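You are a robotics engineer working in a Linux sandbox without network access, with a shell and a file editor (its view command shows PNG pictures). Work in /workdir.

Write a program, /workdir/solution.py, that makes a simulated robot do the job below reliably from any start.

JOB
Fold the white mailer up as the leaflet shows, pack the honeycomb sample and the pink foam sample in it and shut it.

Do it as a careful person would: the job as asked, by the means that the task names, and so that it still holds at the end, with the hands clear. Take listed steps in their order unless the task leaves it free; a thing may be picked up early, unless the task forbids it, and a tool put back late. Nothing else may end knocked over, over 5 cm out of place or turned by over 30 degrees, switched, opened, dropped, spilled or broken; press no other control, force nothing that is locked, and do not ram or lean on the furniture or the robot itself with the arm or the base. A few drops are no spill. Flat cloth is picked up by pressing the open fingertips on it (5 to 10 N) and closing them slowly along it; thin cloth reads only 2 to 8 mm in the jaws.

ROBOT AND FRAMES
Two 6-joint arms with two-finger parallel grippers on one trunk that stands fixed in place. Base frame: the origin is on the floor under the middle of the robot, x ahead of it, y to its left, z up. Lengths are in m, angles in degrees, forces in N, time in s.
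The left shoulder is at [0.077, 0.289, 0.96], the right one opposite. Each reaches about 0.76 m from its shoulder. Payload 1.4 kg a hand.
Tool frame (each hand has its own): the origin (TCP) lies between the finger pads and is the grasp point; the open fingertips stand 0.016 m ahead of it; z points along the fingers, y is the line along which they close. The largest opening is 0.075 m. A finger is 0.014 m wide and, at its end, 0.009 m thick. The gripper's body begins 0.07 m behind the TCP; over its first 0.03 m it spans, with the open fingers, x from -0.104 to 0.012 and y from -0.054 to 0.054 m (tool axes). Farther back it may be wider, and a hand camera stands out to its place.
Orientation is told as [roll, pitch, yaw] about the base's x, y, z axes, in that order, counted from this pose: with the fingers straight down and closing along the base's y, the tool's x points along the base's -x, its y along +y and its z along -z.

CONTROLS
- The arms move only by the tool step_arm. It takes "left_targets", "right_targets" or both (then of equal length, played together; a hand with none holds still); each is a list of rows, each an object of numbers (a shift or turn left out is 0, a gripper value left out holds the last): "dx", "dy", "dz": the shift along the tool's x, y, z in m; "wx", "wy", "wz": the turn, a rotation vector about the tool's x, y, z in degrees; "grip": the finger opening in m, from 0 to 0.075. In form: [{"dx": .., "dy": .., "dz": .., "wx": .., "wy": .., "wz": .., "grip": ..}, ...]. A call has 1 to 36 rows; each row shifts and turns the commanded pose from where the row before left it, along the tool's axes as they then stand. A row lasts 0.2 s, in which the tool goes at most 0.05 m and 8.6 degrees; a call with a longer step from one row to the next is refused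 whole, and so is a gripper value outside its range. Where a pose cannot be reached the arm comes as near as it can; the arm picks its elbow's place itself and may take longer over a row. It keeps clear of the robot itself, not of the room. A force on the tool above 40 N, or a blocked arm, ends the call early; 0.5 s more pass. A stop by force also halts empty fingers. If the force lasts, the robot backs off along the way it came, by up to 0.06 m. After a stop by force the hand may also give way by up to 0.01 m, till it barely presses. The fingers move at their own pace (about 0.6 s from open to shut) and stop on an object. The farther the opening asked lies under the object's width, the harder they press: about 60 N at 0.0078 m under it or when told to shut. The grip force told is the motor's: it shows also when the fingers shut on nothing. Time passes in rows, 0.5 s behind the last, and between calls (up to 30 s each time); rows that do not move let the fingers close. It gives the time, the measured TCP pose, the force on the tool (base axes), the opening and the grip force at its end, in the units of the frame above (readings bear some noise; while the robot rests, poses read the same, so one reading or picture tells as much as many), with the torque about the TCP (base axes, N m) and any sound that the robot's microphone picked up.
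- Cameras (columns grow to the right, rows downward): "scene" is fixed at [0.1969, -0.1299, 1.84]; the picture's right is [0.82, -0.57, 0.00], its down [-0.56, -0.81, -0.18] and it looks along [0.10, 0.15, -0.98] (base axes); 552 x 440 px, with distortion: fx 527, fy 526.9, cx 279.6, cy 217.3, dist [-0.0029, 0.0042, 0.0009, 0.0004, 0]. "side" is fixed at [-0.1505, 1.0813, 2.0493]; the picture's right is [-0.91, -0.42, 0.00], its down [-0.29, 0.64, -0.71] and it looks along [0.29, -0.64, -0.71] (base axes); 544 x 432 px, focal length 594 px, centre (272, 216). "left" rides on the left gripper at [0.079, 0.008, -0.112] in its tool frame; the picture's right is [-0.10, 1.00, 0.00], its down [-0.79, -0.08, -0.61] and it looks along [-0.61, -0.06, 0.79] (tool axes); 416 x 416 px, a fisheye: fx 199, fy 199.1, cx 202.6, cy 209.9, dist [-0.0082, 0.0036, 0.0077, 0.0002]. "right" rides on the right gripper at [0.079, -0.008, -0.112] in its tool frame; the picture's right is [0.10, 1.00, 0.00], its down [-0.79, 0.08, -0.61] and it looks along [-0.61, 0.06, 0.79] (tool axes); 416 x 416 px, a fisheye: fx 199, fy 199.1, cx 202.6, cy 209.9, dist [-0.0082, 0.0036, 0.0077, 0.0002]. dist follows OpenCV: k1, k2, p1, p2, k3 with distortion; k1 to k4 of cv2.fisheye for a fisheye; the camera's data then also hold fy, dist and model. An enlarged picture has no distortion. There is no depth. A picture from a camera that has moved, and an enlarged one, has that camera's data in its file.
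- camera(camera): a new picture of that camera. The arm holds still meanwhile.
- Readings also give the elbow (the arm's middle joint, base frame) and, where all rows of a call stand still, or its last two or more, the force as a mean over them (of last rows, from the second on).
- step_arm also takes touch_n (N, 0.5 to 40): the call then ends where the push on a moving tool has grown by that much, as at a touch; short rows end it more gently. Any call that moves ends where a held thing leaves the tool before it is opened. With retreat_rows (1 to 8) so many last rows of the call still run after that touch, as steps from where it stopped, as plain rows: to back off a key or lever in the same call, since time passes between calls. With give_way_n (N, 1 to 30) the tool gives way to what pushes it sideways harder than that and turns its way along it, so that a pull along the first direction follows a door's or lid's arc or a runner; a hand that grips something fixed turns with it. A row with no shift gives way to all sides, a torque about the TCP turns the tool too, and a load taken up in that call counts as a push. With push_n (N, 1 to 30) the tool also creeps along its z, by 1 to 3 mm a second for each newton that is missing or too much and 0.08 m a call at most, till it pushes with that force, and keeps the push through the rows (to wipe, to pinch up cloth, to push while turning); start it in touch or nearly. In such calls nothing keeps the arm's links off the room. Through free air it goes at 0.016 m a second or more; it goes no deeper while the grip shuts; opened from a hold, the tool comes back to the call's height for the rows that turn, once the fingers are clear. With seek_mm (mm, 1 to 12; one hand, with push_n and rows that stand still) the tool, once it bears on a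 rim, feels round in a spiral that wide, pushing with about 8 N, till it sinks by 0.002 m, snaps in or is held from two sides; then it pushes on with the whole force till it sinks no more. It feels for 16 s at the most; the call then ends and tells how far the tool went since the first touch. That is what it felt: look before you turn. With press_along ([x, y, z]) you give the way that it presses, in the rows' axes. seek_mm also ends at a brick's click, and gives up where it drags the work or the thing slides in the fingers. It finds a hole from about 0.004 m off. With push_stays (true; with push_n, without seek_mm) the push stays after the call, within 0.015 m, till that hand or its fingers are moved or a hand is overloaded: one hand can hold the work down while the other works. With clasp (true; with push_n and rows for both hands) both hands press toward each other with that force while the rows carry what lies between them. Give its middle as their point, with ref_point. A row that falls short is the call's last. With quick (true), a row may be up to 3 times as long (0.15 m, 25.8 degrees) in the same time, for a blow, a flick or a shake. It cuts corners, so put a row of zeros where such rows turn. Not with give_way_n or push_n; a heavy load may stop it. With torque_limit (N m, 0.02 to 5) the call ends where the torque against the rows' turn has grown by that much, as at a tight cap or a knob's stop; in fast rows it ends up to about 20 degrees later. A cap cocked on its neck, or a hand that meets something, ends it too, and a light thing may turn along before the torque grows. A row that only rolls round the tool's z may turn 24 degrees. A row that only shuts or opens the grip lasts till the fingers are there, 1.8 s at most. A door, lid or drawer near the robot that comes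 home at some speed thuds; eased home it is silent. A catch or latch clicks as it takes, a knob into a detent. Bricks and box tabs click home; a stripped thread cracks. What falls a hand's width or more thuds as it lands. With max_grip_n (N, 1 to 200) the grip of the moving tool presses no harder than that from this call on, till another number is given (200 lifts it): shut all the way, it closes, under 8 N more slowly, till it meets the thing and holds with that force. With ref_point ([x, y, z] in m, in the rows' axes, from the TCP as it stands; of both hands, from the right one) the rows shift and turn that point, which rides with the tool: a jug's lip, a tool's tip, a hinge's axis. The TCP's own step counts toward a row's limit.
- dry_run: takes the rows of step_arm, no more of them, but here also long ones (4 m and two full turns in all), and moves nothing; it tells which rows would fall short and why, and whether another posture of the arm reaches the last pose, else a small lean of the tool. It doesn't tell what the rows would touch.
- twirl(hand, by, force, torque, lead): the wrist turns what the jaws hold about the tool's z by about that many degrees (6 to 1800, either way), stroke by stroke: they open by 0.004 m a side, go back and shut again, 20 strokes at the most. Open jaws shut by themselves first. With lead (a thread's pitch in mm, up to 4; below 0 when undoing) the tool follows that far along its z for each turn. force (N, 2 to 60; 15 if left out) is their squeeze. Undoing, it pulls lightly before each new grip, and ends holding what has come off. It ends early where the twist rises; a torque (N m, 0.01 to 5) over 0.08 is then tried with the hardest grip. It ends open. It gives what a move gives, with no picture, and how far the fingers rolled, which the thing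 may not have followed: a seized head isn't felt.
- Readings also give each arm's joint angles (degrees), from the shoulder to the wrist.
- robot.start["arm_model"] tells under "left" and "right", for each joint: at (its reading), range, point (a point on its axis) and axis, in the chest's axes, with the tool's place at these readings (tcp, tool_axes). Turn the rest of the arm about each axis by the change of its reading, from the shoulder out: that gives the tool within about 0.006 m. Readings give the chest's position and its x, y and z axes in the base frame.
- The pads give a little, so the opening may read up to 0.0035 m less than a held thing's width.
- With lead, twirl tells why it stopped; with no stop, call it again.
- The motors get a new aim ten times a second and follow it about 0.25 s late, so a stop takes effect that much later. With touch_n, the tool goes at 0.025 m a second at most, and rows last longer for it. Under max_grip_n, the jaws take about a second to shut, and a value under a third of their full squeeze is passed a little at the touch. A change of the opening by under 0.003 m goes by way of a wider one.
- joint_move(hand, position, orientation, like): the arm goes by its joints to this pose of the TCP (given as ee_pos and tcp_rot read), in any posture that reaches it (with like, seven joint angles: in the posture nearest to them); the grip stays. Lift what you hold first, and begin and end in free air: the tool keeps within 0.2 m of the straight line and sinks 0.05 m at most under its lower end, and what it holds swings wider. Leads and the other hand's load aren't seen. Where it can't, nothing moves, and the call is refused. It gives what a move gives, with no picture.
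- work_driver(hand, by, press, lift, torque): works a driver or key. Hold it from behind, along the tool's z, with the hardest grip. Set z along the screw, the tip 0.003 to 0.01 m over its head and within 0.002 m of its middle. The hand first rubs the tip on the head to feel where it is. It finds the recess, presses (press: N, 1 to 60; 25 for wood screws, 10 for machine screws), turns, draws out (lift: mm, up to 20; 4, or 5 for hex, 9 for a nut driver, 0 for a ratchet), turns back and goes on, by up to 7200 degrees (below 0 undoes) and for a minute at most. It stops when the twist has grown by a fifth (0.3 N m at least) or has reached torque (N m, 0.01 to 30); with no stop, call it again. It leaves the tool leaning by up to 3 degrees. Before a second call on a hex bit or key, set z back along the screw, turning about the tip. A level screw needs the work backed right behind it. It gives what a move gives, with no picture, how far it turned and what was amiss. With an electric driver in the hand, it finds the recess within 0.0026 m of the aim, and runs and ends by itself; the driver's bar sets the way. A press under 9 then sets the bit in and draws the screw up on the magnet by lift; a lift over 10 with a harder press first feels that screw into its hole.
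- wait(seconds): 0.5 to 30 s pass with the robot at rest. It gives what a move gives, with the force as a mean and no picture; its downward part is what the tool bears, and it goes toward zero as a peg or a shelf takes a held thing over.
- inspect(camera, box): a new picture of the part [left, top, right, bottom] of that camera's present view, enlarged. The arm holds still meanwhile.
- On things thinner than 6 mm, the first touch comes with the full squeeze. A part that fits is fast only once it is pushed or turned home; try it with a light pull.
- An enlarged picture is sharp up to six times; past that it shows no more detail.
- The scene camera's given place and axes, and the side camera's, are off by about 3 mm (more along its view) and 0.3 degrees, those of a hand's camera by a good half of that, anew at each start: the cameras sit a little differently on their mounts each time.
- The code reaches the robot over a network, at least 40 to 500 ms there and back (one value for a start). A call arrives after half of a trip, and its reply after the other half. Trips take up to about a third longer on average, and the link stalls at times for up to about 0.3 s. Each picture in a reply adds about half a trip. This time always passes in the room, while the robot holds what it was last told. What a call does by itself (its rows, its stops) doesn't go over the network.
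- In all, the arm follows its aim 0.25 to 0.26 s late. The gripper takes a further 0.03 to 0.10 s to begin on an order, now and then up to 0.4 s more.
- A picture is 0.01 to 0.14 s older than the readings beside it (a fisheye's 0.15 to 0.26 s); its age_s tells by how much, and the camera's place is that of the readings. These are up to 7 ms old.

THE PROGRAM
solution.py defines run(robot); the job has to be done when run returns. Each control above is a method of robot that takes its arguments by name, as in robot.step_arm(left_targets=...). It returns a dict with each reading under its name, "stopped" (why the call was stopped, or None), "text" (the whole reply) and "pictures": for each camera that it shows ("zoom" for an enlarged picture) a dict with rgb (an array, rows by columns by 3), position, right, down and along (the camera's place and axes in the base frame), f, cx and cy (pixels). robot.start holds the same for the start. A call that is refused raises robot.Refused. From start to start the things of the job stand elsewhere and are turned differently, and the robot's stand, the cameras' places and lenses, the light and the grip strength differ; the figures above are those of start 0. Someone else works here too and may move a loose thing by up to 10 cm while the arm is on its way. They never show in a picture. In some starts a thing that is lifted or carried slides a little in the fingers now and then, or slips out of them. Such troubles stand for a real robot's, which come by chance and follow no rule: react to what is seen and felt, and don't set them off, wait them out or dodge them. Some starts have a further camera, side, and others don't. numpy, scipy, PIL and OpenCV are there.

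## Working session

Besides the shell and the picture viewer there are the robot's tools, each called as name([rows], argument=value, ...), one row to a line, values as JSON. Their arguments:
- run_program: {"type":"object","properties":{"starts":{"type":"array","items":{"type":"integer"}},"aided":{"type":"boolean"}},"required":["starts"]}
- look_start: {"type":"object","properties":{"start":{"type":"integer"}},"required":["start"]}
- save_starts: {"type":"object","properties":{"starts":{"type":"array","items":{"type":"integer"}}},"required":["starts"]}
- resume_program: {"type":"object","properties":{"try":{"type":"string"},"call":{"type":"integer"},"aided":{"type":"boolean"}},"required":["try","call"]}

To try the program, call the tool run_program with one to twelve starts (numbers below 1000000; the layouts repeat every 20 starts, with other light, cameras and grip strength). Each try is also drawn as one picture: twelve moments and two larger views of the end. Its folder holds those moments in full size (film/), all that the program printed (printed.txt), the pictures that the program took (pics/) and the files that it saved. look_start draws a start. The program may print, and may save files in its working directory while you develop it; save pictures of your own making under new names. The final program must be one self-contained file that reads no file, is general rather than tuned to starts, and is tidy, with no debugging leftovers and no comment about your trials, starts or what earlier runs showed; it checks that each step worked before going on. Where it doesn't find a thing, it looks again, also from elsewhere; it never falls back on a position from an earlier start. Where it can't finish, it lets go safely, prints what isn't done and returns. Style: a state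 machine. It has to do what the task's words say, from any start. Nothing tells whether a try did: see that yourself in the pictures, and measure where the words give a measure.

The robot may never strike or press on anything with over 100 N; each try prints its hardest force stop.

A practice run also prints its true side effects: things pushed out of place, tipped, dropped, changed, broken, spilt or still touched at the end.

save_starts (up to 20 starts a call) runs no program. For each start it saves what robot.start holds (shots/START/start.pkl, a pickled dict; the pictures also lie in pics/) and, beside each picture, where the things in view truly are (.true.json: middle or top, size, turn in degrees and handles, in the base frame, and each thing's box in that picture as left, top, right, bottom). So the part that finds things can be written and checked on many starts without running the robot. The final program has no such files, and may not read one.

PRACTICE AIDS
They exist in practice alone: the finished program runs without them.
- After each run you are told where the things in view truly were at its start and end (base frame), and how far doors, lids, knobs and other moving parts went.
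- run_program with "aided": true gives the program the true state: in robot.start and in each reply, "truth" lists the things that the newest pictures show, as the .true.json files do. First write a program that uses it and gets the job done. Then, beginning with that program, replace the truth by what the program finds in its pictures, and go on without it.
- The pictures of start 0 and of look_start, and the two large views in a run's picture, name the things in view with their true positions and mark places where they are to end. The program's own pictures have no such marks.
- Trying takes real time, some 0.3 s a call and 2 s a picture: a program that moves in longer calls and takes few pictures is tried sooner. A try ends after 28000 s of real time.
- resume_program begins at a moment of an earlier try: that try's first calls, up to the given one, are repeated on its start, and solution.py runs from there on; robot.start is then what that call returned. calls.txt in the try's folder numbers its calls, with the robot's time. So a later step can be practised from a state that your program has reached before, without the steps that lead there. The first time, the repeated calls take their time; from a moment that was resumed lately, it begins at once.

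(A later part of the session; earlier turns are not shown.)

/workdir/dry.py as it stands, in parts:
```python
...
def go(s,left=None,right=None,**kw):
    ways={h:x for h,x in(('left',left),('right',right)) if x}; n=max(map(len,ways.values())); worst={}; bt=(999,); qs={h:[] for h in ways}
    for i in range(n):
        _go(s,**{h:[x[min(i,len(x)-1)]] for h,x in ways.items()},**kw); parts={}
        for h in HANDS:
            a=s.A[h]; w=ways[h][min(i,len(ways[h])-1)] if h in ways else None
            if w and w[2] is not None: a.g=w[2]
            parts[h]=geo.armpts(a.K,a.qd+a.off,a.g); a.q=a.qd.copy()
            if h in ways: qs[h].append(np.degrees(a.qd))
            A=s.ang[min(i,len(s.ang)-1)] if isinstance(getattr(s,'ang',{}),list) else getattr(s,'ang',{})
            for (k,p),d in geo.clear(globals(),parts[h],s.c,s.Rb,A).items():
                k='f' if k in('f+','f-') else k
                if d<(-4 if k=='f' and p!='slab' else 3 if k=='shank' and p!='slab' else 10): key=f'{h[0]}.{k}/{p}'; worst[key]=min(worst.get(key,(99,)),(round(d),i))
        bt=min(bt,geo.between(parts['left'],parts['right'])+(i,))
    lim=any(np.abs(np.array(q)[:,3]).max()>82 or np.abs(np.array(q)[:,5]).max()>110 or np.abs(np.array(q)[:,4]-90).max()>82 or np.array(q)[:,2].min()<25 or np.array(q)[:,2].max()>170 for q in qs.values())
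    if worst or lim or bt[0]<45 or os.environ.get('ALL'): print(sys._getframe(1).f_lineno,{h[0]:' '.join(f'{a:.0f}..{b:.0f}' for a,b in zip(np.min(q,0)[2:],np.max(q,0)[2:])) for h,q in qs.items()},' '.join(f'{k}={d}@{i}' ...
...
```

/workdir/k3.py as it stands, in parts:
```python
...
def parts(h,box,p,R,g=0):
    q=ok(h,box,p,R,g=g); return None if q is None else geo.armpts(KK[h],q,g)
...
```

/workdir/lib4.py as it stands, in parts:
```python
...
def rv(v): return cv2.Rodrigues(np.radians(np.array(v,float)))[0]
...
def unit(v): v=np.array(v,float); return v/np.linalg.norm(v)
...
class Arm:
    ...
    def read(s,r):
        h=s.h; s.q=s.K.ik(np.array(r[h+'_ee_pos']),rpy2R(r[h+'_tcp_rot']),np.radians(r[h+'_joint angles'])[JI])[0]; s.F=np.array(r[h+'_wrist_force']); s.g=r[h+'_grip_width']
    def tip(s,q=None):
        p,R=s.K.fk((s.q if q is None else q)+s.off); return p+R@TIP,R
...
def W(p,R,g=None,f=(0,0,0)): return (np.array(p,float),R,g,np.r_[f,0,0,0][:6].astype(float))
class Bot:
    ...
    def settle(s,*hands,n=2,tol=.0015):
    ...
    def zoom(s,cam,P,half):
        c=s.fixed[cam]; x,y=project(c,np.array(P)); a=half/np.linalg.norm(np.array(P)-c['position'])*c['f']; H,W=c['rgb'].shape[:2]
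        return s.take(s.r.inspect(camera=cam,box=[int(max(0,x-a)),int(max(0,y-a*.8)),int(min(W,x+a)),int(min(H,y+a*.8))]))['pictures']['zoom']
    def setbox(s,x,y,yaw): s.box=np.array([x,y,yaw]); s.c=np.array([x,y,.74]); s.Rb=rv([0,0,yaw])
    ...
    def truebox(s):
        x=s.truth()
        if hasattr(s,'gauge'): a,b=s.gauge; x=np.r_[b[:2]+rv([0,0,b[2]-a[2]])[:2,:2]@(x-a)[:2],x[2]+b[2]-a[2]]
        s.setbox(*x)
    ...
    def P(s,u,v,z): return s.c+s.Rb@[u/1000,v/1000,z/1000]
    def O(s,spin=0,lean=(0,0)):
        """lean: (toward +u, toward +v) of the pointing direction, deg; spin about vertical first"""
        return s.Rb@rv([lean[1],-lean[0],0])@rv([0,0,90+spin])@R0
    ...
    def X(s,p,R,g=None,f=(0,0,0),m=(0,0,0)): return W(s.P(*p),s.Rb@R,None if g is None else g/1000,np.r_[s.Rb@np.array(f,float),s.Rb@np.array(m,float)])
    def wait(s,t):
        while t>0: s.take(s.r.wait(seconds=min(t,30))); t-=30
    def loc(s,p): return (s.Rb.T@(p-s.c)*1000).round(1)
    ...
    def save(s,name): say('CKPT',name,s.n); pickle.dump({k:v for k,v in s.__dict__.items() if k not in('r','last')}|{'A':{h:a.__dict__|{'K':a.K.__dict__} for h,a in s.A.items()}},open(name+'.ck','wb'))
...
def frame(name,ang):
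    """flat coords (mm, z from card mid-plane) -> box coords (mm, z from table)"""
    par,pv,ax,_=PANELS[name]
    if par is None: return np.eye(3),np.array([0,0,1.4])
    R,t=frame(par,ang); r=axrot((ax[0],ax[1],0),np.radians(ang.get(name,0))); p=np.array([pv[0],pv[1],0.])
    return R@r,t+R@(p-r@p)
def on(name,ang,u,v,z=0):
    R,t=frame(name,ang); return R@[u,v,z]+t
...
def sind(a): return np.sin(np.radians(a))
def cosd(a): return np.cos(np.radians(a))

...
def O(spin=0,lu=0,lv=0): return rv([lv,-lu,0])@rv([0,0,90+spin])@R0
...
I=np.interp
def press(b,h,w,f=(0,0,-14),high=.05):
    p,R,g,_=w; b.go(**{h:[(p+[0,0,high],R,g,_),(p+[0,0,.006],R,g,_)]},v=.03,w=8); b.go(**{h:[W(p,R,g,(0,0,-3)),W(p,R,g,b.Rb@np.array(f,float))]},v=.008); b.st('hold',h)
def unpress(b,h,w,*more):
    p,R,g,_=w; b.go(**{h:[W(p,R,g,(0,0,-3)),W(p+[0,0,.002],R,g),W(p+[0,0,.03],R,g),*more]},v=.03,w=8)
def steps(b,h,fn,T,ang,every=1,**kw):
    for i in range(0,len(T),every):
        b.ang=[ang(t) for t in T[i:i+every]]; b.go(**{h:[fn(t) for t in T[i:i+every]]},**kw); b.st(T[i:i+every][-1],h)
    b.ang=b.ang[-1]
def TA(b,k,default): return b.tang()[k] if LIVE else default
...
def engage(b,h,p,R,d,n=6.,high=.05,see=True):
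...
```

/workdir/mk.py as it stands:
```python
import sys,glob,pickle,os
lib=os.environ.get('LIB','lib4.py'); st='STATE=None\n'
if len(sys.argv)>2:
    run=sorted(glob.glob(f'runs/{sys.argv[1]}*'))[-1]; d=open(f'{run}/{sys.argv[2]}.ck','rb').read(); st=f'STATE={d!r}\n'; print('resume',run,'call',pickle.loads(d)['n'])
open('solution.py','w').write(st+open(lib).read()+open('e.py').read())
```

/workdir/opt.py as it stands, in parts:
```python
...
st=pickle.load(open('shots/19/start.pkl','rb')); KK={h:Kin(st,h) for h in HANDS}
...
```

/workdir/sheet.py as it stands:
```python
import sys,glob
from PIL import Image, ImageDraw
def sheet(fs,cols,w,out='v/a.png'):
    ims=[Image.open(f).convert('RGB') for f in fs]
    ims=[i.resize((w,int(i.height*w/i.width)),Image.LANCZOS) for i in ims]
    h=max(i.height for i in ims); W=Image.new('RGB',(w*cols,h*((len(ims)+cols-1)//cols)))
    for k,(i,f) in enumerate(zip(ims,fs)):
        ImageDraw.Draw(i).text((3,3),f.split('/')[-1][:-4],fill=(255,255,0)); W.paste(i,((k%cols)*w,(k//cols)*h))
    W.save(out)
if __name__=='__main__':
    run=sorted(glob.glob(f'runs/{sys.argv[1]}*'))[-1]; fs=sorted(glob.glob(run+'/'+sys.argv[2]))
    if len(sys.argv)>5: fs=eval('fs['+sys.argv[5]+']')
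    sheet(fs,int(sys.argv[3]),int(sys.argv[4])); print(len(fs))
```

```bash
cd /workdir && cp e.py e_stage1.py && cat > e.py <<'EOF'
def back2(b,th0):
    B=b.B; S={'front':82}; b.ang={}; hold=B(146,5,6,0,(-35,0),0); press(b,'right',hold,high=.06); th0=TA(b,'back',th0)
    A=lambda th:S|{'back':th,'lid':I(th,[th0,95,140],[0,12,12]),'tuck':I(th,[th0,95],[0,4])}
    def at(th,gap=0):
        p=on('tuck',A(th),45,I(th,[70,105],[264.5,245]),-1.4)+[0,I(th,[30,70,100,140],[3,7,7,3])+gap,I(th,[70,90,110,140],[-16,-6,0,1])]
        n=frame('tuck',A(th))[0][:,2]; return B(*p,0,(0,I(th,[50,90],[20,0])),0,n*I(th,[th0,95],[0,1.6]))
    w=at(th0,15); b.ang=S|{'back':th0}; b.go(left=[B(-20,170,230,0,(0,10),0),(w[0]+[0,0,.045],)+w[1:],w],v=.03,w=8)
    steps(b,'left',at,[th0]+list(range(int(th0)+5,136,5))+[138],A,5)
    b.zoom('side',b.P(0,0,30),.25); b.wait(30); b.st('held','left')
    T=range(130,69,-10); b.ang=[A(t) if t>82 else S|{'back':82} for t in T]; b.go(left=[at(t,(130-t)/3)[:3]+(np.zeros(6),) for t in T]); b.ang=S|{'back':82}
    b.go(left=[B(30,130,260),B(-120,20,260),B(-190,-20,170,0,(20,0))],v=.04); unpress(b,'right',hold,B(190,-20,130,0,(-30,0))); b.st('rest'); b.truebox()
def run(robot):
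    b=Bot(robot); back2(b,35); b.zoom('side',b.P(0,0,30),.25); b.save('walls')
EOF
python dry.py 036 front | cut -c1-200 | head -20;  python mk.py 036 front; cat opt.py | head -50
```

```text
7 {'l': '35..48 56..84 94..98 19..24'} l.shank/tuck=3@2 
325 {'l': '57..67 52..59 98..99 25..27'} l.shank/tuck=-1@0 
325 {'l': '67..74 63..72 93..97 28..32'} l.shank/tuck=-1@0 
325 {'l': '78..97 66..74 90..92 33..39'} l.shank/tuck=-1@0 
10 {'l': '61..118 53..75 90..95 29..47'} l.shank/tuck=0@5 
   ! ik short left 89.9 [14. 60.  1. 88. 90. 26.]
   ! ik short left 459.0 [  0. 118.   1.  88.  91.  12.]
   ! ik short left 376.5 [-25. 118.   1.  88.  74. -15.]
11 {'l': '1..1 88..88 74..91 -15..26'} l.f/table=-184@1 l.shank/table=-175@1 l.body/table=-158@2 l.cam/table=-76@2 l.wrist/table=-92@1 l.fore/table=-6@1 
322 {'r': '94..96 16..39 58..62 24..28'} l.f/table=-183@0 l.shank/table=-175@0 l.body/table=-158@0 l.cam/table=-76@0 l.wrist/table=-92@0 l.fore/table=-6@0 
resume runs/036_start19 call 89
import geo,pickle,sys,numpy as np,itertools
STATE=None
exec(open('lib3.py').read().replace("TXT=open('log.txt','w')","TXT=sys.stdout"))
st=pickle.load(open('shots/19/start.pkl','rb')); KK={h:Kin(st,h) for h in HANDS}
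def O(spin,lu,lv):
    """box frame. lean lu toward +u, lv toward +v (rotation vector), spin about vertical first (0 = default)"""
    return rv([lv,-lu,0])@rv([0,0,90+spin])@R0
HP={}
def hp(g):
    if g not in HP:
        d=geo.handpts(g); HP[g]={'tip':np.vstack([d['f+'],d['f-']])[lambda_(d)],'f':np.vstack([d['f+'],d['f-']])[~lambda_(d)][::2],'body':d['body'][::2],'cam':d['cam']}
    return HP[g]
def lambda_(d): return np.vstack([d['f+'],d['f-']])[:,2]>-18
def clr(p,R,g,ang,skip=(),xmin=.32,fm=6):
    best=(99,''); F={n:frame(n,ang) for n in PANELS}
    for k,P in hp(g).items():
        Q=P@R.T+p; m=0 if k in('body','cam') else fm
        if k!='tip': best=min(best,(Q[:,2].min()+m,k+'/table'))
        best=min(best,(np.maximum(Q[:,1]+xmin*1000-169,Q[:,2]-105).min()+8,k+'/slab'))
        for n,(Rn,t) in F.items():
            if k in('tip','f') and n in skip: continue
            L=(Q-t)@Rn; s=np.abs(L[:,2])<25
            if s.any(): best=min(best,(geo.polydist(L[s],PANELS[n][3]).min()+m,k+'/'+n))
    return best
def ikm(h,box,p,R):
    """joint margin (deg) and q"""
    c=np.array([box[0],box[1],.74]); Rb=rv([0,0,box[2] if len(box)>2 else -90]); K=KK[h]; R=Rb@R; P=c+Rb@np.array(p)/1000-R@TIP; best=None
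    for a in(0,80,-80):
        q,e=K.ik(P,R,np.radians([(0 if h=='left' else 40),35,95,45,90,a]),40)
        if e<1e-4: d=np.degrees(q); return min(np.degrees(np.minimum(q-K.lim[:,0],K.lim[:,1]-q))[3:].min(),d[2]-25,172-d[2]),d.round()
    return -1,None
def search(h,poses,g,boxes,spins,lus,lvs,skip=(),top=6,jm=4,fm=6):
    """poses: list of (tip, angles)"""
    out=[]; xm=min(b[0] for b in boxes)
    for sp,lu,lv in itertools.product(spins,lus,lvs):
        R=O(sp,lu,lv); c=(99,'')
        for p,a in poses:
            c=min(c,clr(np.array(p,float),R,g,a,skip,xm,fm))
            if c[0]<1: break
        out.append((c,sp,lu,lv))
    out.sort(reverse=True); n=0
    for c,sp,lu,lv in out:
        m=min(ikm(h,b,p,O(sp,lu,lv))[0] for b in boxes for p in(poses[0][0],poses[-1][0]))
        if m>=jm:
            print('  ',(sp,lu,lv),'clear %.0f'%c[0],c[1],'joint margin %.0f'%m); n+=1
            if n>=top: break
        if c[0]<1: break
    if not n: print('   none')
```

```bash
cd /workdir && sed -i 's/B(30,130,260),B(-120,20,260),B(-190,-20,170,0,(20,0))/B(20,135,215,0,(0,20)),B(-190,125,190,0,(10,15)),B(-220,-10,150,0,(20,0))/' e.py && python dry.py 036 front | cut -c1-200 | head -20;  python mk.py 036 front
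```

```text
7 {'l': '35..48 56..84 94..98 19..24'} l.shank/tuck=3@2 
325 {'l': '57..67 52..59 98..99 25..27'} l.shank/tuck=-1@0 
325 {'l': '67..74 63..72 93..97 28..32'} l.shank/tuck=-1@0 
325 {'l': '78..97 66..74 90..92 33..39'} l.shank/tuck=-1@0 
10 {'l': '61..118 53..75 90..95 29..47'} l.shank/tuck=0@5 
resume runs/036_start19 call 89
```

resume_program(try="036_start19", call=89, aided=true)

```text
start 19: the program ran to its end; ended at 265 s after 16 calls; force stops 0; side effects: none; picture: runs/037_start19/film.png
truly, at the start (base frame, m): white mailer middle [0.319, 0.122, 0.741], turned -91.0 degrees; honeycomb sample middle [0.42, -0.144, 0.749], turned 72.0 degrees; white mailer inside top [0.323, 0.122, 0.743], turned -91.0 degrees; pink foam sample middle [0.605, -0.082, 0.748], turned 38.0 degrees; white mailer front wall middle [0.238, 0.123, 0.741], turned to -0.0 degrees (shut 90.0, open 0.0); white mailer back wall middle [0.4, 0.121, 0.741], turned to -0.0 degrees (shut 90.0, open 0.0); white mailer left outer wall middle [0.32, 0.25, 0.741], turned to -0.0 degrees (shut 90.0, open 0.0); white mailer left front ear middle [0.241, 0.24, 0.741], turned to -0.0 degrees (shut 90.0, open 0.0); white mailer right outer wall middle [0.318, -0.006, 0.741], turned to -0.0 degrees (shut 90.0, open 0.0); white mailer left back ear middle [0.4, 0.238, 0.741], turned to 0.0 degrees (shut 90.0, open 0.0); white mailer right front ear middle [0.238, 0.005, 0.741], turned to -0.0 degrees (shut 90.0, open 0.0); white mailer left wall top middle [0.321, 0.283, 0.741], turned to -0.0 degrees (shut 90.0, open 0.0); white mailer right back ear middle [0.397, 0.004, 0.741], turned to 0.0 degrees (shut 90.0, open 0.0); white mailer right wall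 top middle [0.317, -0.039, 0.741], turned to -0.0 degrees (shut 90.0, open 0.0); white mailer lid middle [0.48, 0.12, 0.741], turned to -0.0 degrees (shut 90.0, open 0.0); white mailer left inner wall middle [0.321, 0.315, 0.741], turned to -0.0 degrees (shut 90.0, open 0.0)
truly, at the end (base frame, m): white mailer middle [0.332, 0.186, 0.742], turned -80.0 degrees; honeycomb sample middle [0.42, -0.144, 0.749], turned 72.0 degrees; white mailer inside top [0.336, 0.187, 0.743], turned -80.0 degrees; pink foam sample middle [0.605, -0.082, 0.748], turned 38.0 degrees; white mailer right lid wing middle [0.418, 0.091, 0.849], turned to 0.1 degrees (shut 90.0, open 0.0); white mailer right inner wall middle [0.366, -0.004, 0.742], turned to -0.0 degrees (shut 90.0, open 0.0); white mailer right front ear middle [0.298, 0.06, 0.769], turned to -1.1 degrees (shut 90.0, open 0.0); white mailer right wall top middle [0.361, 0.028, 0.742], turned to 0.7 degrees (shut 90.0, open 0.0); white mailer left lid wing middle [0.379, 0.305, 0.849], turned to 0.1 degrees (shut 90.0, open 0.0); white mailer right back ear middle [0.408, 0.081, 0.769], turned to -1.2 degrees (shut 90.0, open 0.0); white mailer right outer wall middle [0.355, 0.06, 0.742], turned to -0.0 degrees (shut 90.0, open 0.0); white mailer left inner wall middle [0.297, 0.376, 0.742], turned to -0.0 degrees (shut 90.0, open 0.0); white mailer left wall top middle [0.303, 0.344, 0.742], turned to 0.4 degrees (shut 90.0, open 0.0); white mailer left front ear middle [0.256, 0.291, 0.769], turned to -1.1 degrees (shut 90.0, open 0.0); white mailer left back ear middle [0.366, 0.312, 0.769], turned to -1.2 degrees (shut 90.0, open 0.0); white mailer left outer wall middle [0.309, 0.312, 0.742], turned to 0.0 degrees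 (shut 90.0, open 0.0)
truly, parts that move: white mailer front wall turns from 90 (shut) to 0 (open) degrees: -0 at the start, -0 to 139.1 on the way, 82.3 at the end; white mailer back wall turns from 90 (shut) to 0 (open) degrees: -0 at the start, -0 to 138.2 on the way, 80.8 at the end; white mailer left outer wall turns from 90 (shut) to 0 (open) degrees: -0 at the start, -0 to 0.5 on the way, 0 at the end; white mailer left front ear turns from 90 (shut) to 0 (open) degrees: -0 at the start, -6.4 to -0 on the way, -1.1 at the end; white mailer right outer wall turns from 90 (shut) to 0 (open) degrees: -0 at the start, -0.1 to 0.8 on the way, -0 at the end; white mailer left back ear turns from 90 (shut) to 0 (open) degrees: 0 at the start, -5.3 to 0 on the way, -1.2 at the end; white mailer right front ear turns from 90 (shut) to 0 (open) degrees: -0 at the start, -6.4 to 0.1 on the way, -1.1 at the end; white mailer left wall top turns from 90 (shut) to 0 (open) degrees: -0 at the start, -0 to 0.5 on the way, 0.4 at the end
```

```bash
cd /workdir && cat runs/037*/log.txt | cut -c1-200; python sheet.py 037 'pics/*zoom.png' 2 600
```

```text
93 hold r[148.9  -0.1   0.6] r[-1 -1  0] F[-0.4 -0.1 12.5] Fr16 g0.0 front=82 back=33 | box [ 0.2 -4.1] -0.1 
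95 53 l[ 43.3 182.7 162.5] r[1 0 0] F[-0.3  1.4 -0.5] Fr6 g0.1 front=82 back=54 | box [ 0.2 -4.6] -0.1 
96 78 l[ 43.5  72.9 194.3] r[-1  1  0] F[-0.1  0.4 -0.6] Fr5 g0.1 front=82 back=82 lid=5 | box [ 0.3 -4.7] -0.1 
97 103 l[ 44.9 -17.9 177.8] r[-1  0  0] F[0.1 0.6 0.6] Fr5 g0.1 front=82 back=107 lid=7 | box [ 0.2 -4.7] -0.1 
98 128 l[ 41.4 -90.3 132.7] r[-2  1  0] F[-0.2  0.1  1.3] Fr4 g0.1 front=82 back=133 lid=7 | box [ 0.3 -4.6] -0.0 
99 138 l[  42.1 -109.6  107.6] r[-1  0  0] F[-0.   0.3  1. ] Fr4 g0.1 front=82 back=137 bearL=-2 bearR=-3 lid=14 tuck=3 | box [ 0.3 -4.7] -0.1 
101 held l[  42.6 -110.8  107.1] r[-1  0  0] F[ 0.3 -0.1 -0.8] Fr3 g0.1 front=82 back=138 bearL=-5 bearR=-5 lid=13 tuck=3 | box [ 0.3 -5.4] 0.2 
104 rest front=82 back=81 | box [-0.  -5.4] 0.2 
CKPT walls 105
2
```

View /workdir/v/a.png

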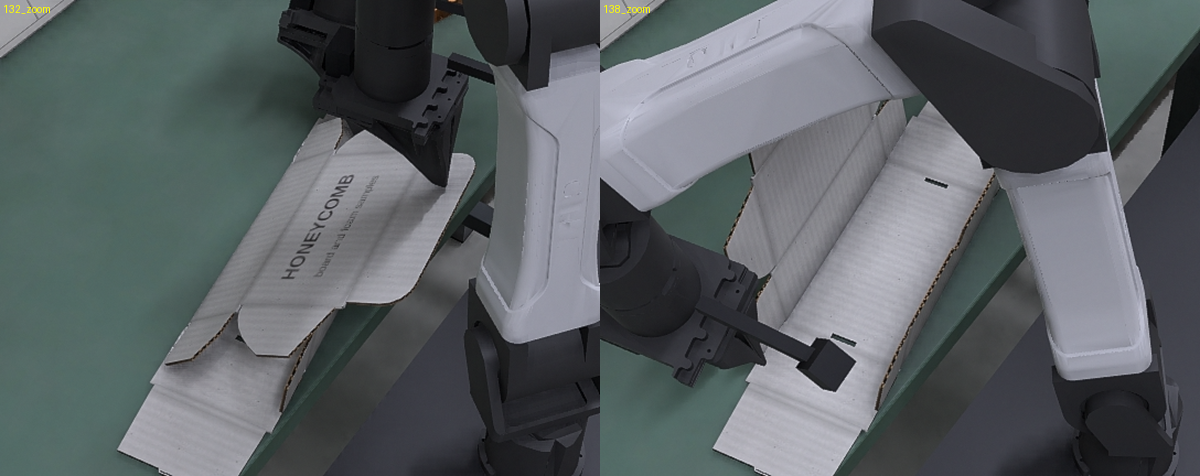

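```bash
cd /workdir && cat e.py >> e_stage1.py && cat > e.py <<'EOF'
SIDE={'left':-1,'right':1}; OTHER={'left':'right','right':'left'}
def home(b,h,g=0): s=SIDE[h]; return b.B(s*230,-10,130,0,(-s*25,5),g)
def ear(b,h,name,S,spin=60,lu=35,lv=15,hold=25):
    s=SIDE[h]; sv=1 if name[0]=='b' else -1; R=O(-s*spin,-s*lu,lv); wall='back' if sv>0 else 'front'
    A=lambda t:S|{name:t,wall:I(t,[0,15,60,100,140],[S[wall],92,90,84,80])}
    def at(t,gap=0,F=1):
        n=frame(name,A(t))[0][:,2]; p=on(name,A(t),s*(95+34),sv*(51.5+14))-n*(9+gap); p[2]=14
        return b.X(p,R,0,n*[1,1,0]*F*I(t,[0,12],[0,1.8]))
    w=at(0,10); b.ang=S; b.go(**{h:[b.X((s*190,sv*72,50),R,0),b.X((s*160,sv*72,16),R),w]},v=.03,w=8)
    steps(b,h,at,list(range(0,141,10)),A,5,v=.01); b.wait(hold); b.st('held',h)
    T=range(130,69,-10); b.ang=[A(max(t,82)) for t in T]; b.go(**{h:[at(t,(140-t)/10,0) for t in T]}); S[name]=82; b.ang=S
    b.go(**{h:[b.X((s*150,sv*25,30),R)]}); b.st('rest',h)
def ears(b,h,S):
    s=SIDE[h]; k=h[0].upper(); o=OTHER[h]; b.ang=S
    hold=b.B(15,-8,6,60,(-36,12),0) if h=='left' else b.B(-35,-8,6,-30,(15,12),0)
    up=b.X((-s*60,-25,100),b.Rb.T@hold[1],0); b.go(**{o:[up]},v=.03,w=8); press(b,o,hold,(0,0,-10),high=.04)
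    ear(b,h,'bear'+k,S); ear(b,h,'fear'+k,S); b.zoom('side',b.P(0,0,30),.25)
    b.go(**{h:[home(b,h)]},v=.03,w=8); unpress(b,o,hold,up,home(b,o)); b.st('free'); b.truebox()
def run(robot):
    b=Bot(robot); S={'front':82,'back':81}; ears(b,'left',S); ears(b,'right',S); b.save('ears')
EOF
ALL=1 python dry.py 037 walls | cut -c1-200 | head -50;  python mk.py 037 walls
```

```text
16 {'r': '100..100 11..11 73..73 -11..-11'}  
320 {'r': '90..91 1..6 75..75 -9..-9'} r.cam/fearR=1@1 
320 {'r': '91..91 -0..-0 75..75 -9..-9'} r.body/front=10@0 r.cam/fearR=0@0 
9 {'l': '115..125 14..34 52..53 31..43'} r.body/front=10@0 r.cam/fearR=0@0 l.shank/bearL=-1@2 
325 {'l': '127..134 11..13 52..52 40..42'} l.shank/bearL=-1@0 r.body/front=10@0 r.cam/fearR=0@0 r.body/lid=-1@1 r.body/tuck=8@2 r.wrist/tuck=-1@3 
325 {'l': '135..141 4..10 52..53 41..45'} l.shank/bearL=2@0 r.body/front=10@0 r.body/lid=-1@0 r.body/tuck=9@0 r.cam/fearR=0@0 r.wrist/tuck=0@0 
325 {'l': '141..143 -2..3 53..53 46..53'} r.body/front=10@0 r.body/lid=6@0 r.cam/fearR=0@0 l.body/wingL=7@4 (51, 'cam', 'body', 4)
11 {'l': '137..143 -1..9 52..53 41..51'} r.body/front=10@0 r.cam/fearR=0@0 r.body/lid=0@5 r.wrist/tuck=10@5 (58, 'cam', 'body', 0)
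12 {'l': '132..132 19..19 53..53 34..34'} r.body/front=10@0 r.cam/fearR=0@0 
9 {'l': '141..154 9..35 53..56 8..23'} l.shank/slab=3@0 l.body/slab=-21@1 r.body/front=10@0 r.cam/fearR=0@0 l.cam/slab=9@1 l.wrist/slab=8@1 
325 {'l': '148..152 8..9 53..53 26..31'} l.shank/fearL=-1@0 l.body/slab=-9@0 l.wrist/slab=10@0 r.body/front=7@2 r.cam/fearR=-1@2 r.shank/front=3@2 
325 {'l': '147..148 2..8 52..53 33..41'} r.body/front=8@0 r.cam/fearR=-1@0 
325 {'l': '149..154 -7..1 52..53 43..49'} r.body/front=9@0 r.cam/fearR=-1@0 l.shank/fearL=-1@4 
11 {'l': '147..152 -5..7 52..53 34..48'} l.shank/fearL=3@0 r.cam/fearR=-1@2 r.body/front=8@4 
12 {'l': '142..142 19..19 53..53 27..27'} r.body/front=10@0 r.cam/fearR=0@0 
18 {'l': '114..114 60..60 66..66 -30..-30'} r.body/front=10@0 r.cam/fearR=0@0 
322 {'r': '90..101 -0..38 68..75 -11..21'} r.body/front=10@0 r.cam/fearR=0@0 
16 {'l': '140..140 30..30 80..80 -8..-8'}  
320 {'l': '141..144 4..13 81..81 -4..-4'} l.body/lid=-1@1 l.body/tuck=-1@0 
320 {'l': '144..144 2..2 81..81 -4..-4'} l.body/lid=-1@0 
9 {'r': '102..107 -4..3 60..64 81..89'} l.body/lid=-1@0 r.shank/bearR=-1@2 
325 {'r': '105..112 -11..-6 64..65 89..91'} l.body/lid=-1@0 r.shank/bearR=-1@0 l.wrist/tuck=-1@2 
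325 {'r': '113..114 -14..-12 66..67 92..95'} l.body/lid=-1@0 l.wrist/tuck=0@1 r.shank/bearR=2@0 
325 {'r': '108..113 -13..-11 68..69 95..98'} l.body/lid=-1@0 r.body/wingR=7@4 
11 {'r': '110..114 -14..-12 66..69 92..97'} l.body/lid=-1@0 l.wrist/tuck=2@5 
12 {'r': '117..117 -10..-10 64..64 89..89'} l.body/lid=-1@0 
9 {'r': '138..144 -29..-19 64..70 89..99'} l.body/lid=-1@0 
325 {'r': '130..136 -28..-23 68..69 96..98'} l.body/lid=-1@0 r.shank/fearR=-1@0 
325 {'r': '123..128 -22..-20 68..69 96..97'} l.body/lid=-1@0 
325 {'r': '120..122 -20..-19 69..71 98..101'} l.body/lid=-1@0 r.shank/fearR=-1@4 
11 {'r': '120..127 -21..-19 68..71 96..100'} l.body/lid=-1@0 r.shank/fearR=3@0 
12 {'r': '130..130 -18..-18 66..66 92..92'} l.body/lid=-1@0 
18 {'r': '101..101 38..38 68..68 21..21'} l.body/lid=-1@0 
322 {'l': '114..144 2..60 66..81 -30..-4'} l.body/lid=-1@0 l.body/tuck=1@2 
resume runs/037_start19 call 105
```

```bash
cd /workdir && python - <<'EOF'
s=open('lib4.py').read()
s+='''
SIDE={'left':-1,'right':1}; OTHER={'left':'right','right':'left'}
def home(b,h,g=0): s=SIDE[h]; return b.B(s*230,-10,130,0,(-s*25,5),g)
def wallgrip(b,h,up=0,g=0,f=0,dv=0):
    u,R=(55,O(90,-30,0)) if h=='right' else (-50,O(-90,15,0))
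    return b.X(np.array([u,-51.5+dv,32])-R[:,2]*up,R,g,(0,0,-f))
def grab(b,h,f=8,goal=None):
    G=lambda *a,**k:b.go(**{h:[wallgrip(b,h,*x) for x in a]},**k)
    G((70,45,0,-6),v=.03,w=8); G((0,45,0,-5),v=.012); G((0,12,0,-3),(0,0,0),v=.002,hold=3)
    if goal is not None:
        b.setbox(*goal); G((0,0,1),v=.01,w=3); b.settle(h)
    G((0,0,f)); b.st('grabbed',h); b.truebox()
def letgo(b,h):
    G=lambda *a,**k:b.go(**{h:[wallgrip(b,h,*x) for x in a]},**k)
    G((0,0,0),(0,40,0,-2),hold=2); G((70,40,0,-6)); b.go(**{h:[home(b,h)]},v=.03,w=8)
'''
open('lib4.py','w').write(s)
s=open('e.py').read()
s=s[s.index('def ear('):s.index('def ears(')]+'''def ears(b,h,S,goal=None):
    s=SIDE[h]; k=h[0].upper(); o=OTHER[h]; S['front']=90; b.ang=S; grab(b,o,8,goal)
    ear(b,h,'bear'+k,S); ear(b,h,'fear'+k,S); b.zoom('side',b.P(0,0,30),.25)
    b.go(**{h:[home(b,h)]},v=.03,w=8); letgo(b,o); b.st('free'); b.truebox()
def run(robot):
    b=Bot(robot); S={'front':82,'back':81}; ears(b,'left',S,(.38,.19,-85)); ears(b,'right',S); b.save('ears')
'''
s=s.replace("wall:I(t,[0,15,60,100,140],[S[wall],92,90,84,80])}","wall:I(t,[0,15,60,100,140],[S[wall],92,90,84,80]) if sv>0 else 90}").replace("lv=15,hold","lv=20,hold")
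open('e.py','w').write(s)
s=open('dry.py').read()
s=s.replace("if d<(-4 if k=='f'","if k=='shank' and p=='front' and parts[h]['f'][:,2].min()<.785 and abs(s.loc(a.tip()[0])[1]+51.5)<4: continue\n                if d<(-4 if k=='f'")
open('dry.py','w').write(s)
EOF
python dry.py 037 walls | cut -c1-200 | head -50;  python mk.py 037 walls
```

```text
7 {'l': '100..111 16..34 50..51 34..45'} l.shank/bearL=-1@2 
325 {'l': '113..120 12..15 51..51 42..44'} l.shank/bearL=-1@0 
325 {'l': '122..127 6..11 51..51 43..46'} l.shank/bearL=1@0 
325 {'l': '128..130 0..5 51..52 47..53'} l.body/fearL=8@3 
9 {'l': '123..130 1..10 51..52 43..51'} l.body/fearL=8@0 
325 {'l': '136..140 8..9 50..50 31..35'} l.shank/fearL=-1@0 
325 {'l': '136..141 -4..2 51..52 44..50'} l.shank/fearL=-1@4 l.shank/front=-1@4 
9 {'l': '134..139 -2..8 50..51 37..48'} l.shank/fearL=1@0 
7 {'r': '98..104 -9..-3 64..68 85..92'} r.shank/bearR=-1@2 
325 {'r': '101..108 -15..-10 68..69 92..94'} r.shank/bearR=-1@0 
325 {'r': '109..110 -17..-16 70..72 94..97'} r.shank/bearR=1@0 
325 {'r': '102..108 -17..-14 72..73 98..100'} r.body/fearR=8@3 (45, 'body', 'cam', 4)
9 {'r': '105..110 -17..-15 70..73 95..99'} r.body/fearR=8@0 (51, 'body', 'cam', 0)
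325 {'r': '126..131 -31..-27 73..74 99..100'} r.shank/fearR=-1@0 
325 {'r': '114..117 -22..-22 74..76 100..103'} r.shank/fearR=-1@4 r.shank/front=-1@4 (45, 'body', 'cam', 4)
9 {'r': '115..122 -25..-21 73..75 98..102'} r.shank/fearR=1@0 (51, 'body', 'cam', 0)
resume runs/037_start19 call 105
```

```bash
cd /workdir && python - <<'EOF'
s=open('e.py').read()
s=s.replace("return b.X(p,R,0,n*","return b.X(p,R if sv>0 else O(-s*spin,-s*lu,I(t,[0,60,130],[lv,lv,3])),0,n*").replace("lu=35","lu=30")
open('e.py','w').write(s)
EOF
python dry.py 037 walls | cut -c1-200 | grep -v '^[0-9]* {[^}]*} [lr].shank/.ear.=[-0-9]*@. $' | head -50;  python mk.py 037 walls
```

```text
7 {'l': '103..113 14..31 55..56 36..47'} l.shank/bearL=-1@2 l.body/wingL=8@2 
325 {'l': '116..123 10..13 56..56 45..46'} l.shank/bearL=-1@0 l.body/wingL=7@2 
325 {'l': '131..131 -0..3 56..57 49..55'} l.body/fearL=9@3 l.body/wingL=10@4 
9 {'l': '126..132 0..8 56..57 45..53'} l.body/fearL=9@0 
7 {'r': '96..103 -4..1 69..73 85..91'} r.shank/bearR=-1@2 r.body/wingR=8@2 
325 {'r': '99..106 -9..-5 73..74 92..93'} r.shank/bearR=-1@0 r.body/wingR=7@2 
325 {'r': '100..106 -10..-7 77..78 97..99'} r.body/fearR=9@3 r.body/wingR=10@4 (34, 'body', 'cam', 4)
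9 {'r': '102..108 -11..-8 75..78 95..99'} r.body/fearR=9@0 (40, 'body', 'cam', 0)
325 {'r': '95..105 -1..10 67..71 98..100'} r.shank/fearR=0@4 (39, 'body', 'cam', 4)
resume runs/037_start19 call 105
```

resume_program(try="037_start19", call=105, aided=true)

```text
start 19: the program ran to its end; ended at 464 s after 51 calls; force stops 0; side effects: none; picture: runs/038_start19/film.png
truly, at the start (base frame, m): white mailer middle [0.319, 0.122, 0.741], turned -91.0 degrees; honeycomb sample middle [0.42, -0.144, 0.749], turned 72.0 degrees; white mailer inside top [0.323, 0.122, 0.743], turned -91.0 degrees; pink foam sample middle [0.605, -0.082, 0.748], turned 38.0 degrees; white mailer front wall middle [0.238, 0.123, 0.741], turned to -0.0 degrees (shut 90.0, open 0.0); white mailer back wall middle [0.4, 0.121, 0.741], turned to -0.0 degrees (shut 90.0, open 0.0); white mailer left outer wall middle [0.32, 0.25, 0.741], turned to -0.0 degrees (shut 90.0, open 0.0); white mailer left front ear middle [0.241, 0.24, 0.741], turned to -0.0 degrees (shut 90.0, open 0.0); white mailer right outer wall middle [0.318, -0.006, 0.741], turned to -0.0 degrees (shut 90.0, open 0.0); white mailer left back ear middle [0.4, 0.238, 0.741], turned to 0.0 degrees (shut 90.0, open 0.0); white mailer right front ear middle [0.238, 0.005, 0.741], turned to -0.0 degrees (shut 90.0, open 0.0); white mailer left wall top middle [0.321, 0.283, 0.741], turned to -0.0 degrees (shut 90.0, open 0.0); white mailer right back ear middle [0.397, 0.004, 0.741], turned to 0.0 degrees (shut 90.0, open 0.0); white mailer right wall top middle [0.317, -0.039, 0.741], turned to -0.0 degrees (shut 90.0, open 0.0); white mailer lid middle [0.48, 0.12, 0.741], turned to -0.0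 degrees (shut 90.0, open 0.0); white mailer left inner wall middle [0.321, 0.315, 0.741], turned to -0.0 degrees (shut 90.0, open 0.0)
truly, at the end (base frame, m): white mailer middle [0.385, 0.199, 0.741], turned -84.0 degrees; honeycomb sample middle [0.42, -0.144, 0.749], turned 72.0 degrees; white mailer inside top [0.389, 0.199, 0.743], turned -84.0 degrees; pink foam sample middle [0.605, -0.082, 0.748], turned 38.0 degrees; white mailer left inner wall middle [0.364, 0.391, 0.742], turned to -0.0 degrees (shut 90.0, open 0.0); white mailer right inner wall middle [0.406, 0.007, 0.742], turned to -0.0 degrees (shut 90.0, open 0.0); white mailer left wall top middle [0.368, 0.359, 0.742], turned to 0.3 degrees (shut 90.0, open 0.0); white mailer right wall top middle [0.402, 0.039, 0.742], turned to 0.8 degrees (shut 90.0, open 0.0); white mailer left lid wing middle [0.468, 0.317, 0.841], turned to 0.0 degrees (shut 90.0, open 0.0); white mailer right lid wing middle [0.491, 0.101, 0.841], turned to 0.1 degrees (shut 90.0, open 0.0); white mailer left outer wall middle [0.371, 0.326, 0.742], turned to 0.0 degrees (shut 90.0, open 0.0); white mailer left front ear middle [0.342, 0.29, 0.772], turned to 90.2 degrees (shut 90.0, open 0.0); white mailer right front ear middle [0.363, 0.099, 0.772], turned to 84.9 degrees (shut 90.0, open 0.0); white mailer right outer wall middle [0.399, 0.072, 0.742], turned to 0.0 degrees (shut 90.0, open 0.0); white mailer left back ear middle [0.417, 0.301, 0.776], turned to 81.2 degrees (shut 90.0, open 0.0); white mailer right back ear middle [0.437, 0.106, 0.776], turned to 83.2 degrees (shut 90.0, open 0.0)
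truly, parts that move: white mailer front wall turns from 90 (shut) to 0 (open) degrees: -0 at the start, -0 to 90.9 on the way, 83.2 at the end; white mailer back wall turns from 90 (shut) to 0 (open) degrees: -0 at the start, -0 to 138.2 on the way, 66.1 at the end; white mailer left outer wall turns from 90 (shut) to 0 (open) degrees: -0 at the start, -0 to -0 on the way, 0 at the end; white mailer left front ear turns from 90 (shut) to 0 (open) degrees: -0 at the start, -1.1 to 150.9 on the way, 90.2 at the end; white mailer right outer wall turns from 90 (shut) to 0 (open) degrees: -0 at the start, -0.1 to 0.3 on the way, 0 at the end; white mailer left back ear turns from 90 (shut) to 0 (open) degrees: 0 at the start, -7.7 to 136.6 on the way, 81.2 at the end; white mailer right front ear turns from 90 (shut) to 0 (open) degrees: -0 at the start, -1.1 to 142.4 on the way, 84.9 at the end; white mailer left wall top turns from 90 (shut) to 0 (open) degrees: -0 at the start, -0 to 0.5 on the way, 0.3 at the end
```

```bash
cd /workdir && cat runs/038*/log.txt | cut -c1-200; python sheet.py 038 'pics/*zoom.png' 2 600
```

```text
114 grabbed r[ 54.8 -52.6  29.4] r[0 0 0] F[ 0.  -0.2  7.9] Fr8 g2.3 front=90 back=77 | box [-6.2 -2.3] 0.2 
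116 40 l[-124.7   29.2   10.2] r[-2  0  0] F[-1.1  0.6 -0.2] Fr4 g0.0 front=90 back=78 bearL=51 | box [1.7 1.1] -0.8 
117 90 l[-100.7   15.    12.1] r[-1 -1  0] F[-0.9  0.1 -0.4] Fr5 g0.0 front=90 back=76 bearL=92 | box [1.7 1. ] -0.7 
118 140 l[-73.9  27.6  14.2] r[0 0 0] F[-0.6 -0.8 -0.2] Fr4 g0.0 front=90 back=66 bearL=135 | box [1.8 1.1] -0.8 
119 held l[-73.   29.3  14. ] r[0 0 0] F[ 0.4 -0.2 -1.4] Fr3 g0.0 front=91 back=66 bearL=137 | box [2.2 2. ] -1.0 
121 rest l[-151.4   25.6   28.8] r[0 0 0] F[-0.5 -0.1  0.3] Fr3 g0.0 front=91 back=67 bearL=81 | box [2.2 1.9] -1.0 
123 40 l[-125.1  -37.    13.5] r[0 0 0] F[-0.3 -0.9 -0.6] Fr3 g0.0 front=91 back=67 fearL=33 bearL=81 | box [2.4 2.3] -1.1 
124 90 l[-100.7  -22.8   14. ] r[-1 -1  0] F[-1.2 -0.7 -0.1] Fr3 g0.0 front=91 back=67 fearL=92 bearL=81 | box [2.5 2.6] -1.2 
125 140 l[-71.8 -27.   15.1] r[-1 -1  0] F[-0.5  1.   0.1] Fr5 g0.0 front=91 back=67 fearL=151 bearL=81 | box [2.3 2. ] -0.9 
126 held l[-71.3 -28.   15.2] r[-1 -1  0] F[-0.   1.  -0.6] Fr4 g0.0 front=91 back=67 fearL=151 bearL=81 | box [2.4 1.3] -0.5 
128 rest l[-152.   -21.4   30.3] r[0 0 0] F[-0.3 -0.1  0.5] Fr3 g0.0 front=91 back=67 fearL=90 bearL=81 | box [2.4 1.3] -0.5 
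133 free front=83 back=67 fearL=90 bearL=81 | box [2.3 1.4] -0.6 
137 grabbed l[-52.4 -52.8  30. ] r[-1  1  0] F[-0.4  0.   7.5] Fr8 g2.4 front=90 back=68 fearL=90 bearL=81 | box [ 1.  -0.5] 0.4 
139 40 r[132.9  36.9   9.6] r[ 0 -1 -1] F[ 2.2  1.5 -0.3] Fr5 g0.1 front=91 back=76 fearL=90 bearL=81 bearR=34 | box [-0.8 -0.8] -0.2 
140 90 r[105.8  17.6  11.6] r[0 0 0] F[ 2.2 -0.1  0.2] Fr4 g0.1 front=91 back=78 fearL=90 bearL=81 bearR=83 | box [-0.8 -0.8] -0.2 
141 140 r[77.4 30.3 14.8] r[ 1  0 -1] F[ 0.9 -0.3 -0.4] Fr5 g0.1 front=91 back=67 fearL=90 bearL=81 bearR=137 | box [-1.1 -0.7] -0.0 
142 held r[75.5 31.4 14.9] r[ 1  0 -1] F[-0.2  0.3 -1.7] Fr4 g0.1 front=91 back=67 fearL=90 bearL=81 bearR=140 | box [-1.4 -0.4] 0.1 
144 rest r[152.   26.1  26.3] r[-1  0  0] F[ 0.9 -0.3  0.5] Fr4 g0.1 front=91 back=66 fearL=90 bearL=81 bearR=83 | box [-1.2 -0.6] -0.1 
146 40 r[124.6 -39.1  15.9] r[0 1 1] F[ 1.1 -1.8  0.7] Fr5 g0.1 front=91 back=66 fearL=90 bearL=81 fearR=34 bearR=83 | box [-1.6 -0. ] 0.2 
147 90 r[101.  -21.5  16.8] r[0 1 1] F[ 0.9 -0.4 -0.1] Fr5 g0.1 front=91 back=66 fearL=90 bearL=81 fearR=95 bearR=83 | box [-1.8  0.2] 0.3 
148 140 r[ 71.8 -21.5  17. ] r[1 1 0] F[ 0.1  1.7 -0.4] Fr5 g0.1 front=91 back=66 fearL=90 bearL=81 fearR=139 bearR=83 | box [-1.8  0.2] 0.3 
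149 held r[ 70.  -22.5  16.5] r[1 1 1] F[-0.4  1.5 -0.9] Fr4 g0.1 front=91 back=66 fearL=90 bearL=81 fearR=142 bearR=83 | box [-2.   0.2] 0.2 
151 rest r[152.6 -26.2  27.9] r[-1  0  0] F[ 1.4 -0.7  0.9] Fr4 g0.1 front=91 back=66 fearL=90 bearL=81 fearR=85 bearR=83 | box [-2.   0.1] 0.1 
156 free front=83 back=66 fearL=90 bearL=81 fearR=85 bearR=83 | box [-1.5 -0.1] 0.2 
CKPT ears 156
3
```

```bash
cd /workdir && cp e.py e_ears.py
cat > e.py <<'EOF'
def nudge(b,h,S):
    s=SIDE[h]; R=O(-s*60,-s*30,10); P=lambda t,u=120:on('wing'+h[0].upper(),{'back':t},s*u,165,-9); b.ang=S
    b.go(**{h:[b.X(P(55,200),R,0),b.X(P(58),R)]},v=.03,w=8); b.ang=[S|{'back':t} for t in(70,80,90,96)]; b.go(**{h:[b.X(P(t),R) for t in(70,80,90,96)]},v=.01); b.st('nudge',h)
    S['back']=81; b.ang=S; b.go(**{h:[b.X(P(72),R)]},v=.004); b.go(**{h:[b.X(P(70,200),R)]}); b.st('nudged',h)
def liftflap(b,h,S,v=-22):
    s=SIDE[h]; k=h[0].upper(); b.ang=S
    A=lambda th:S|{'outer'+k:th,'top'+k:I(th,[0,14],[0,6]),'inner'+k:I(th,[0,14],[0,6])}
    edge=lambda th:on('inner'+k,A(th),s*222,v,-.5); R=lambda th:b.Rb@O(0,0,I(th,[10,70],[0,22])); d=lambda th:b.Rb@unit([s*98.4,v,0]-edge(th))
    c=engage(b,h,b.P(*edge(0)+[s*7,0,-1]),R(0),d(0),n=4,see=False); off=c-b.P(*edge(0))
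    def at(th,n=4): return W(b.P(*edge(th))+off,R(th),0,d(th)*n+b.Rb@frame('inner'+k,A(th))[0][:,2]*I(th,[0,14],[0,1.3])*n/4)
    steps(b,h,at,[0,3,6,9,12,15,20,25,30,35,40,45,50,55,60,65,70,75,80,85],A,10,v=.02)
    T=(75,65,55,45,35); b.ang=[A(max(t,40)) for t in T]; b.go(**{h:[at(t,I(t,[45,80],[0,3])) for t in T]}); b.ang=S|{'outer'+k:40}
    b.go(**{h:[W(at(35)[0]+b.Rb@[s*.02,0,.005],R(70))]}); b.st('rest',h)
def roll(b,h,S,v=-15,r=38):
    s=SIDE[h]; k=h[0].upper(); M=np.array([-s,1,1.])
    Rt=lambda tau:rv([0,s*tau,0])@O(0,0,22)
    def at(be,g=None,F=1):
        tau=I(be,[0,60,90,180],[45,50,45,0]); n=np.array([-cosd(be),0,sind(be)]); c=np.array([I(be,[0,180],[-97,-91.6]),v,I(be,[0,90,180],[66,64,60])])+r*np.array([sind(be),0,cosd(be)])+n*I(be,[0,50],[7,1.4])
        if g is None: g=63 if be<=90 else (c[0]+100.3)/cosd(tau)
        f=-n*I(be,[0,20,100,150],[1.2,3.5,3.5,0])+[0,0,-I(be,[100,150],[0,3])]
        return b.X((c-g/2*np.array([cosd(tau),0,sind(tau)]))*M,Rt(tau),g,f*M*F)
    b.ang=[S|{'outer'+k:t} for t in(40,40,60,75)]; b.go(**{h:[b.X((s*225,v,75),Rt(25),0),b.X((s*200,v,68),Rt(25)),b.X((s*160,v,85),Rt(35)),b.X((s*132,v,98),Rt(45))]}); b.st('up',h)
    A=lambda be:S|{'outer'+k:90,'top'+k:be/2,'inner'+k:be/2}
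    steps(b,h,at,list(range(0,181,10)),A,2,v=.01); b.zoom('side',b.P(s*90,0,30),.12)
    p,R,g,f=at(180); b.go(**{h:[W(p,R,0,f)]},hold=5); b.st('squeezed',h); b.zoom('side',b.P(s*90,0,30),.12)
    b.go(**{h:[W(p,R,0,(0,0,-20))]},hold=3); b.st('pushed',h)
    b.go(**{h:[W(p,R,0)]}); b.go(**{h:[W(p,R,.04)]},hold=3); b.st('open',h); b.go(**{h:[W(p-R[:,2]*.08,R,.07)]}); b.st('out',h); b.zoom('side',b.P(s*90,0,30),.12)
def run(robot):
    b=Bot(robot); S={'front':90,'back':66,'fearL':90,'fearR':85,'bearL':81,'bearR':83}; b.ang=S
    grab(b,'right',10); nudge(b,'left',S); liftflap(b,'left',S); roll(b,'left',S)
EOF
python dry.py 038 ears | cut -c1-200 | head -50;  python mk.py 038 ears
```

```text
3 {'l': '69..84 49..61 59..59 37..48'} l.shank/wingL=-1@1 
3 {'l': '90..104 46..48 59..59 44..47'} l.shank/wingL=-1@0 r.wrist/tuck=10@3 
4 {'l': '91..91 48..48 59..59 47..47'} l.shank/wingL=-1@0 
22 {'l': '122..127 26..31 42..59 -24..-13'} l.shank/innerL=-1@1 
325 {'l': '129..131 22..24 41..42 -11..-9'} l.shank/innerL=3@0 
325 {'l': '141..142 -1..-1 60..65 5..6'} l.shank/innerL=3@1 
325 {'l': '142..142 -1..-0 71..77 7..8'} l.shank/innerL=1@1 l.shank/outerL=3@1 
325 {'l': '142..142 0..1 82..88 8..9'} l.shank/outerL=1@1 l.shank/innerL=0@1 
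325 {'l': '141..141 2..2 94..94 10..10'} l.shank/outerL=1@0 l.shank/topL=0@0 l.shank/innerL=0@0 
25 {'l': '141..141 2..2 94..94 10..10'} l.shank/fearL=-1@0 l.shank/outerL=1@0 l.shank/topL=-1@0 l.shank/innerL=0@0 
26 {'l': '141..141 2..2 94..94 10..10'} l.shank/fearL=-1@0 l.shank/outerL=1@0 l.shank/topL=-1@0 l.shank/innerL=0@0 
27 {'l': '141..141 2..2 94..94 10..10'} l.shank/fearL=-1@0 l.shank/outerL=1@0 l.shank/topL=-1@0 l.shank/innerL=0@0 
resume runs/038_start19 call 156
```

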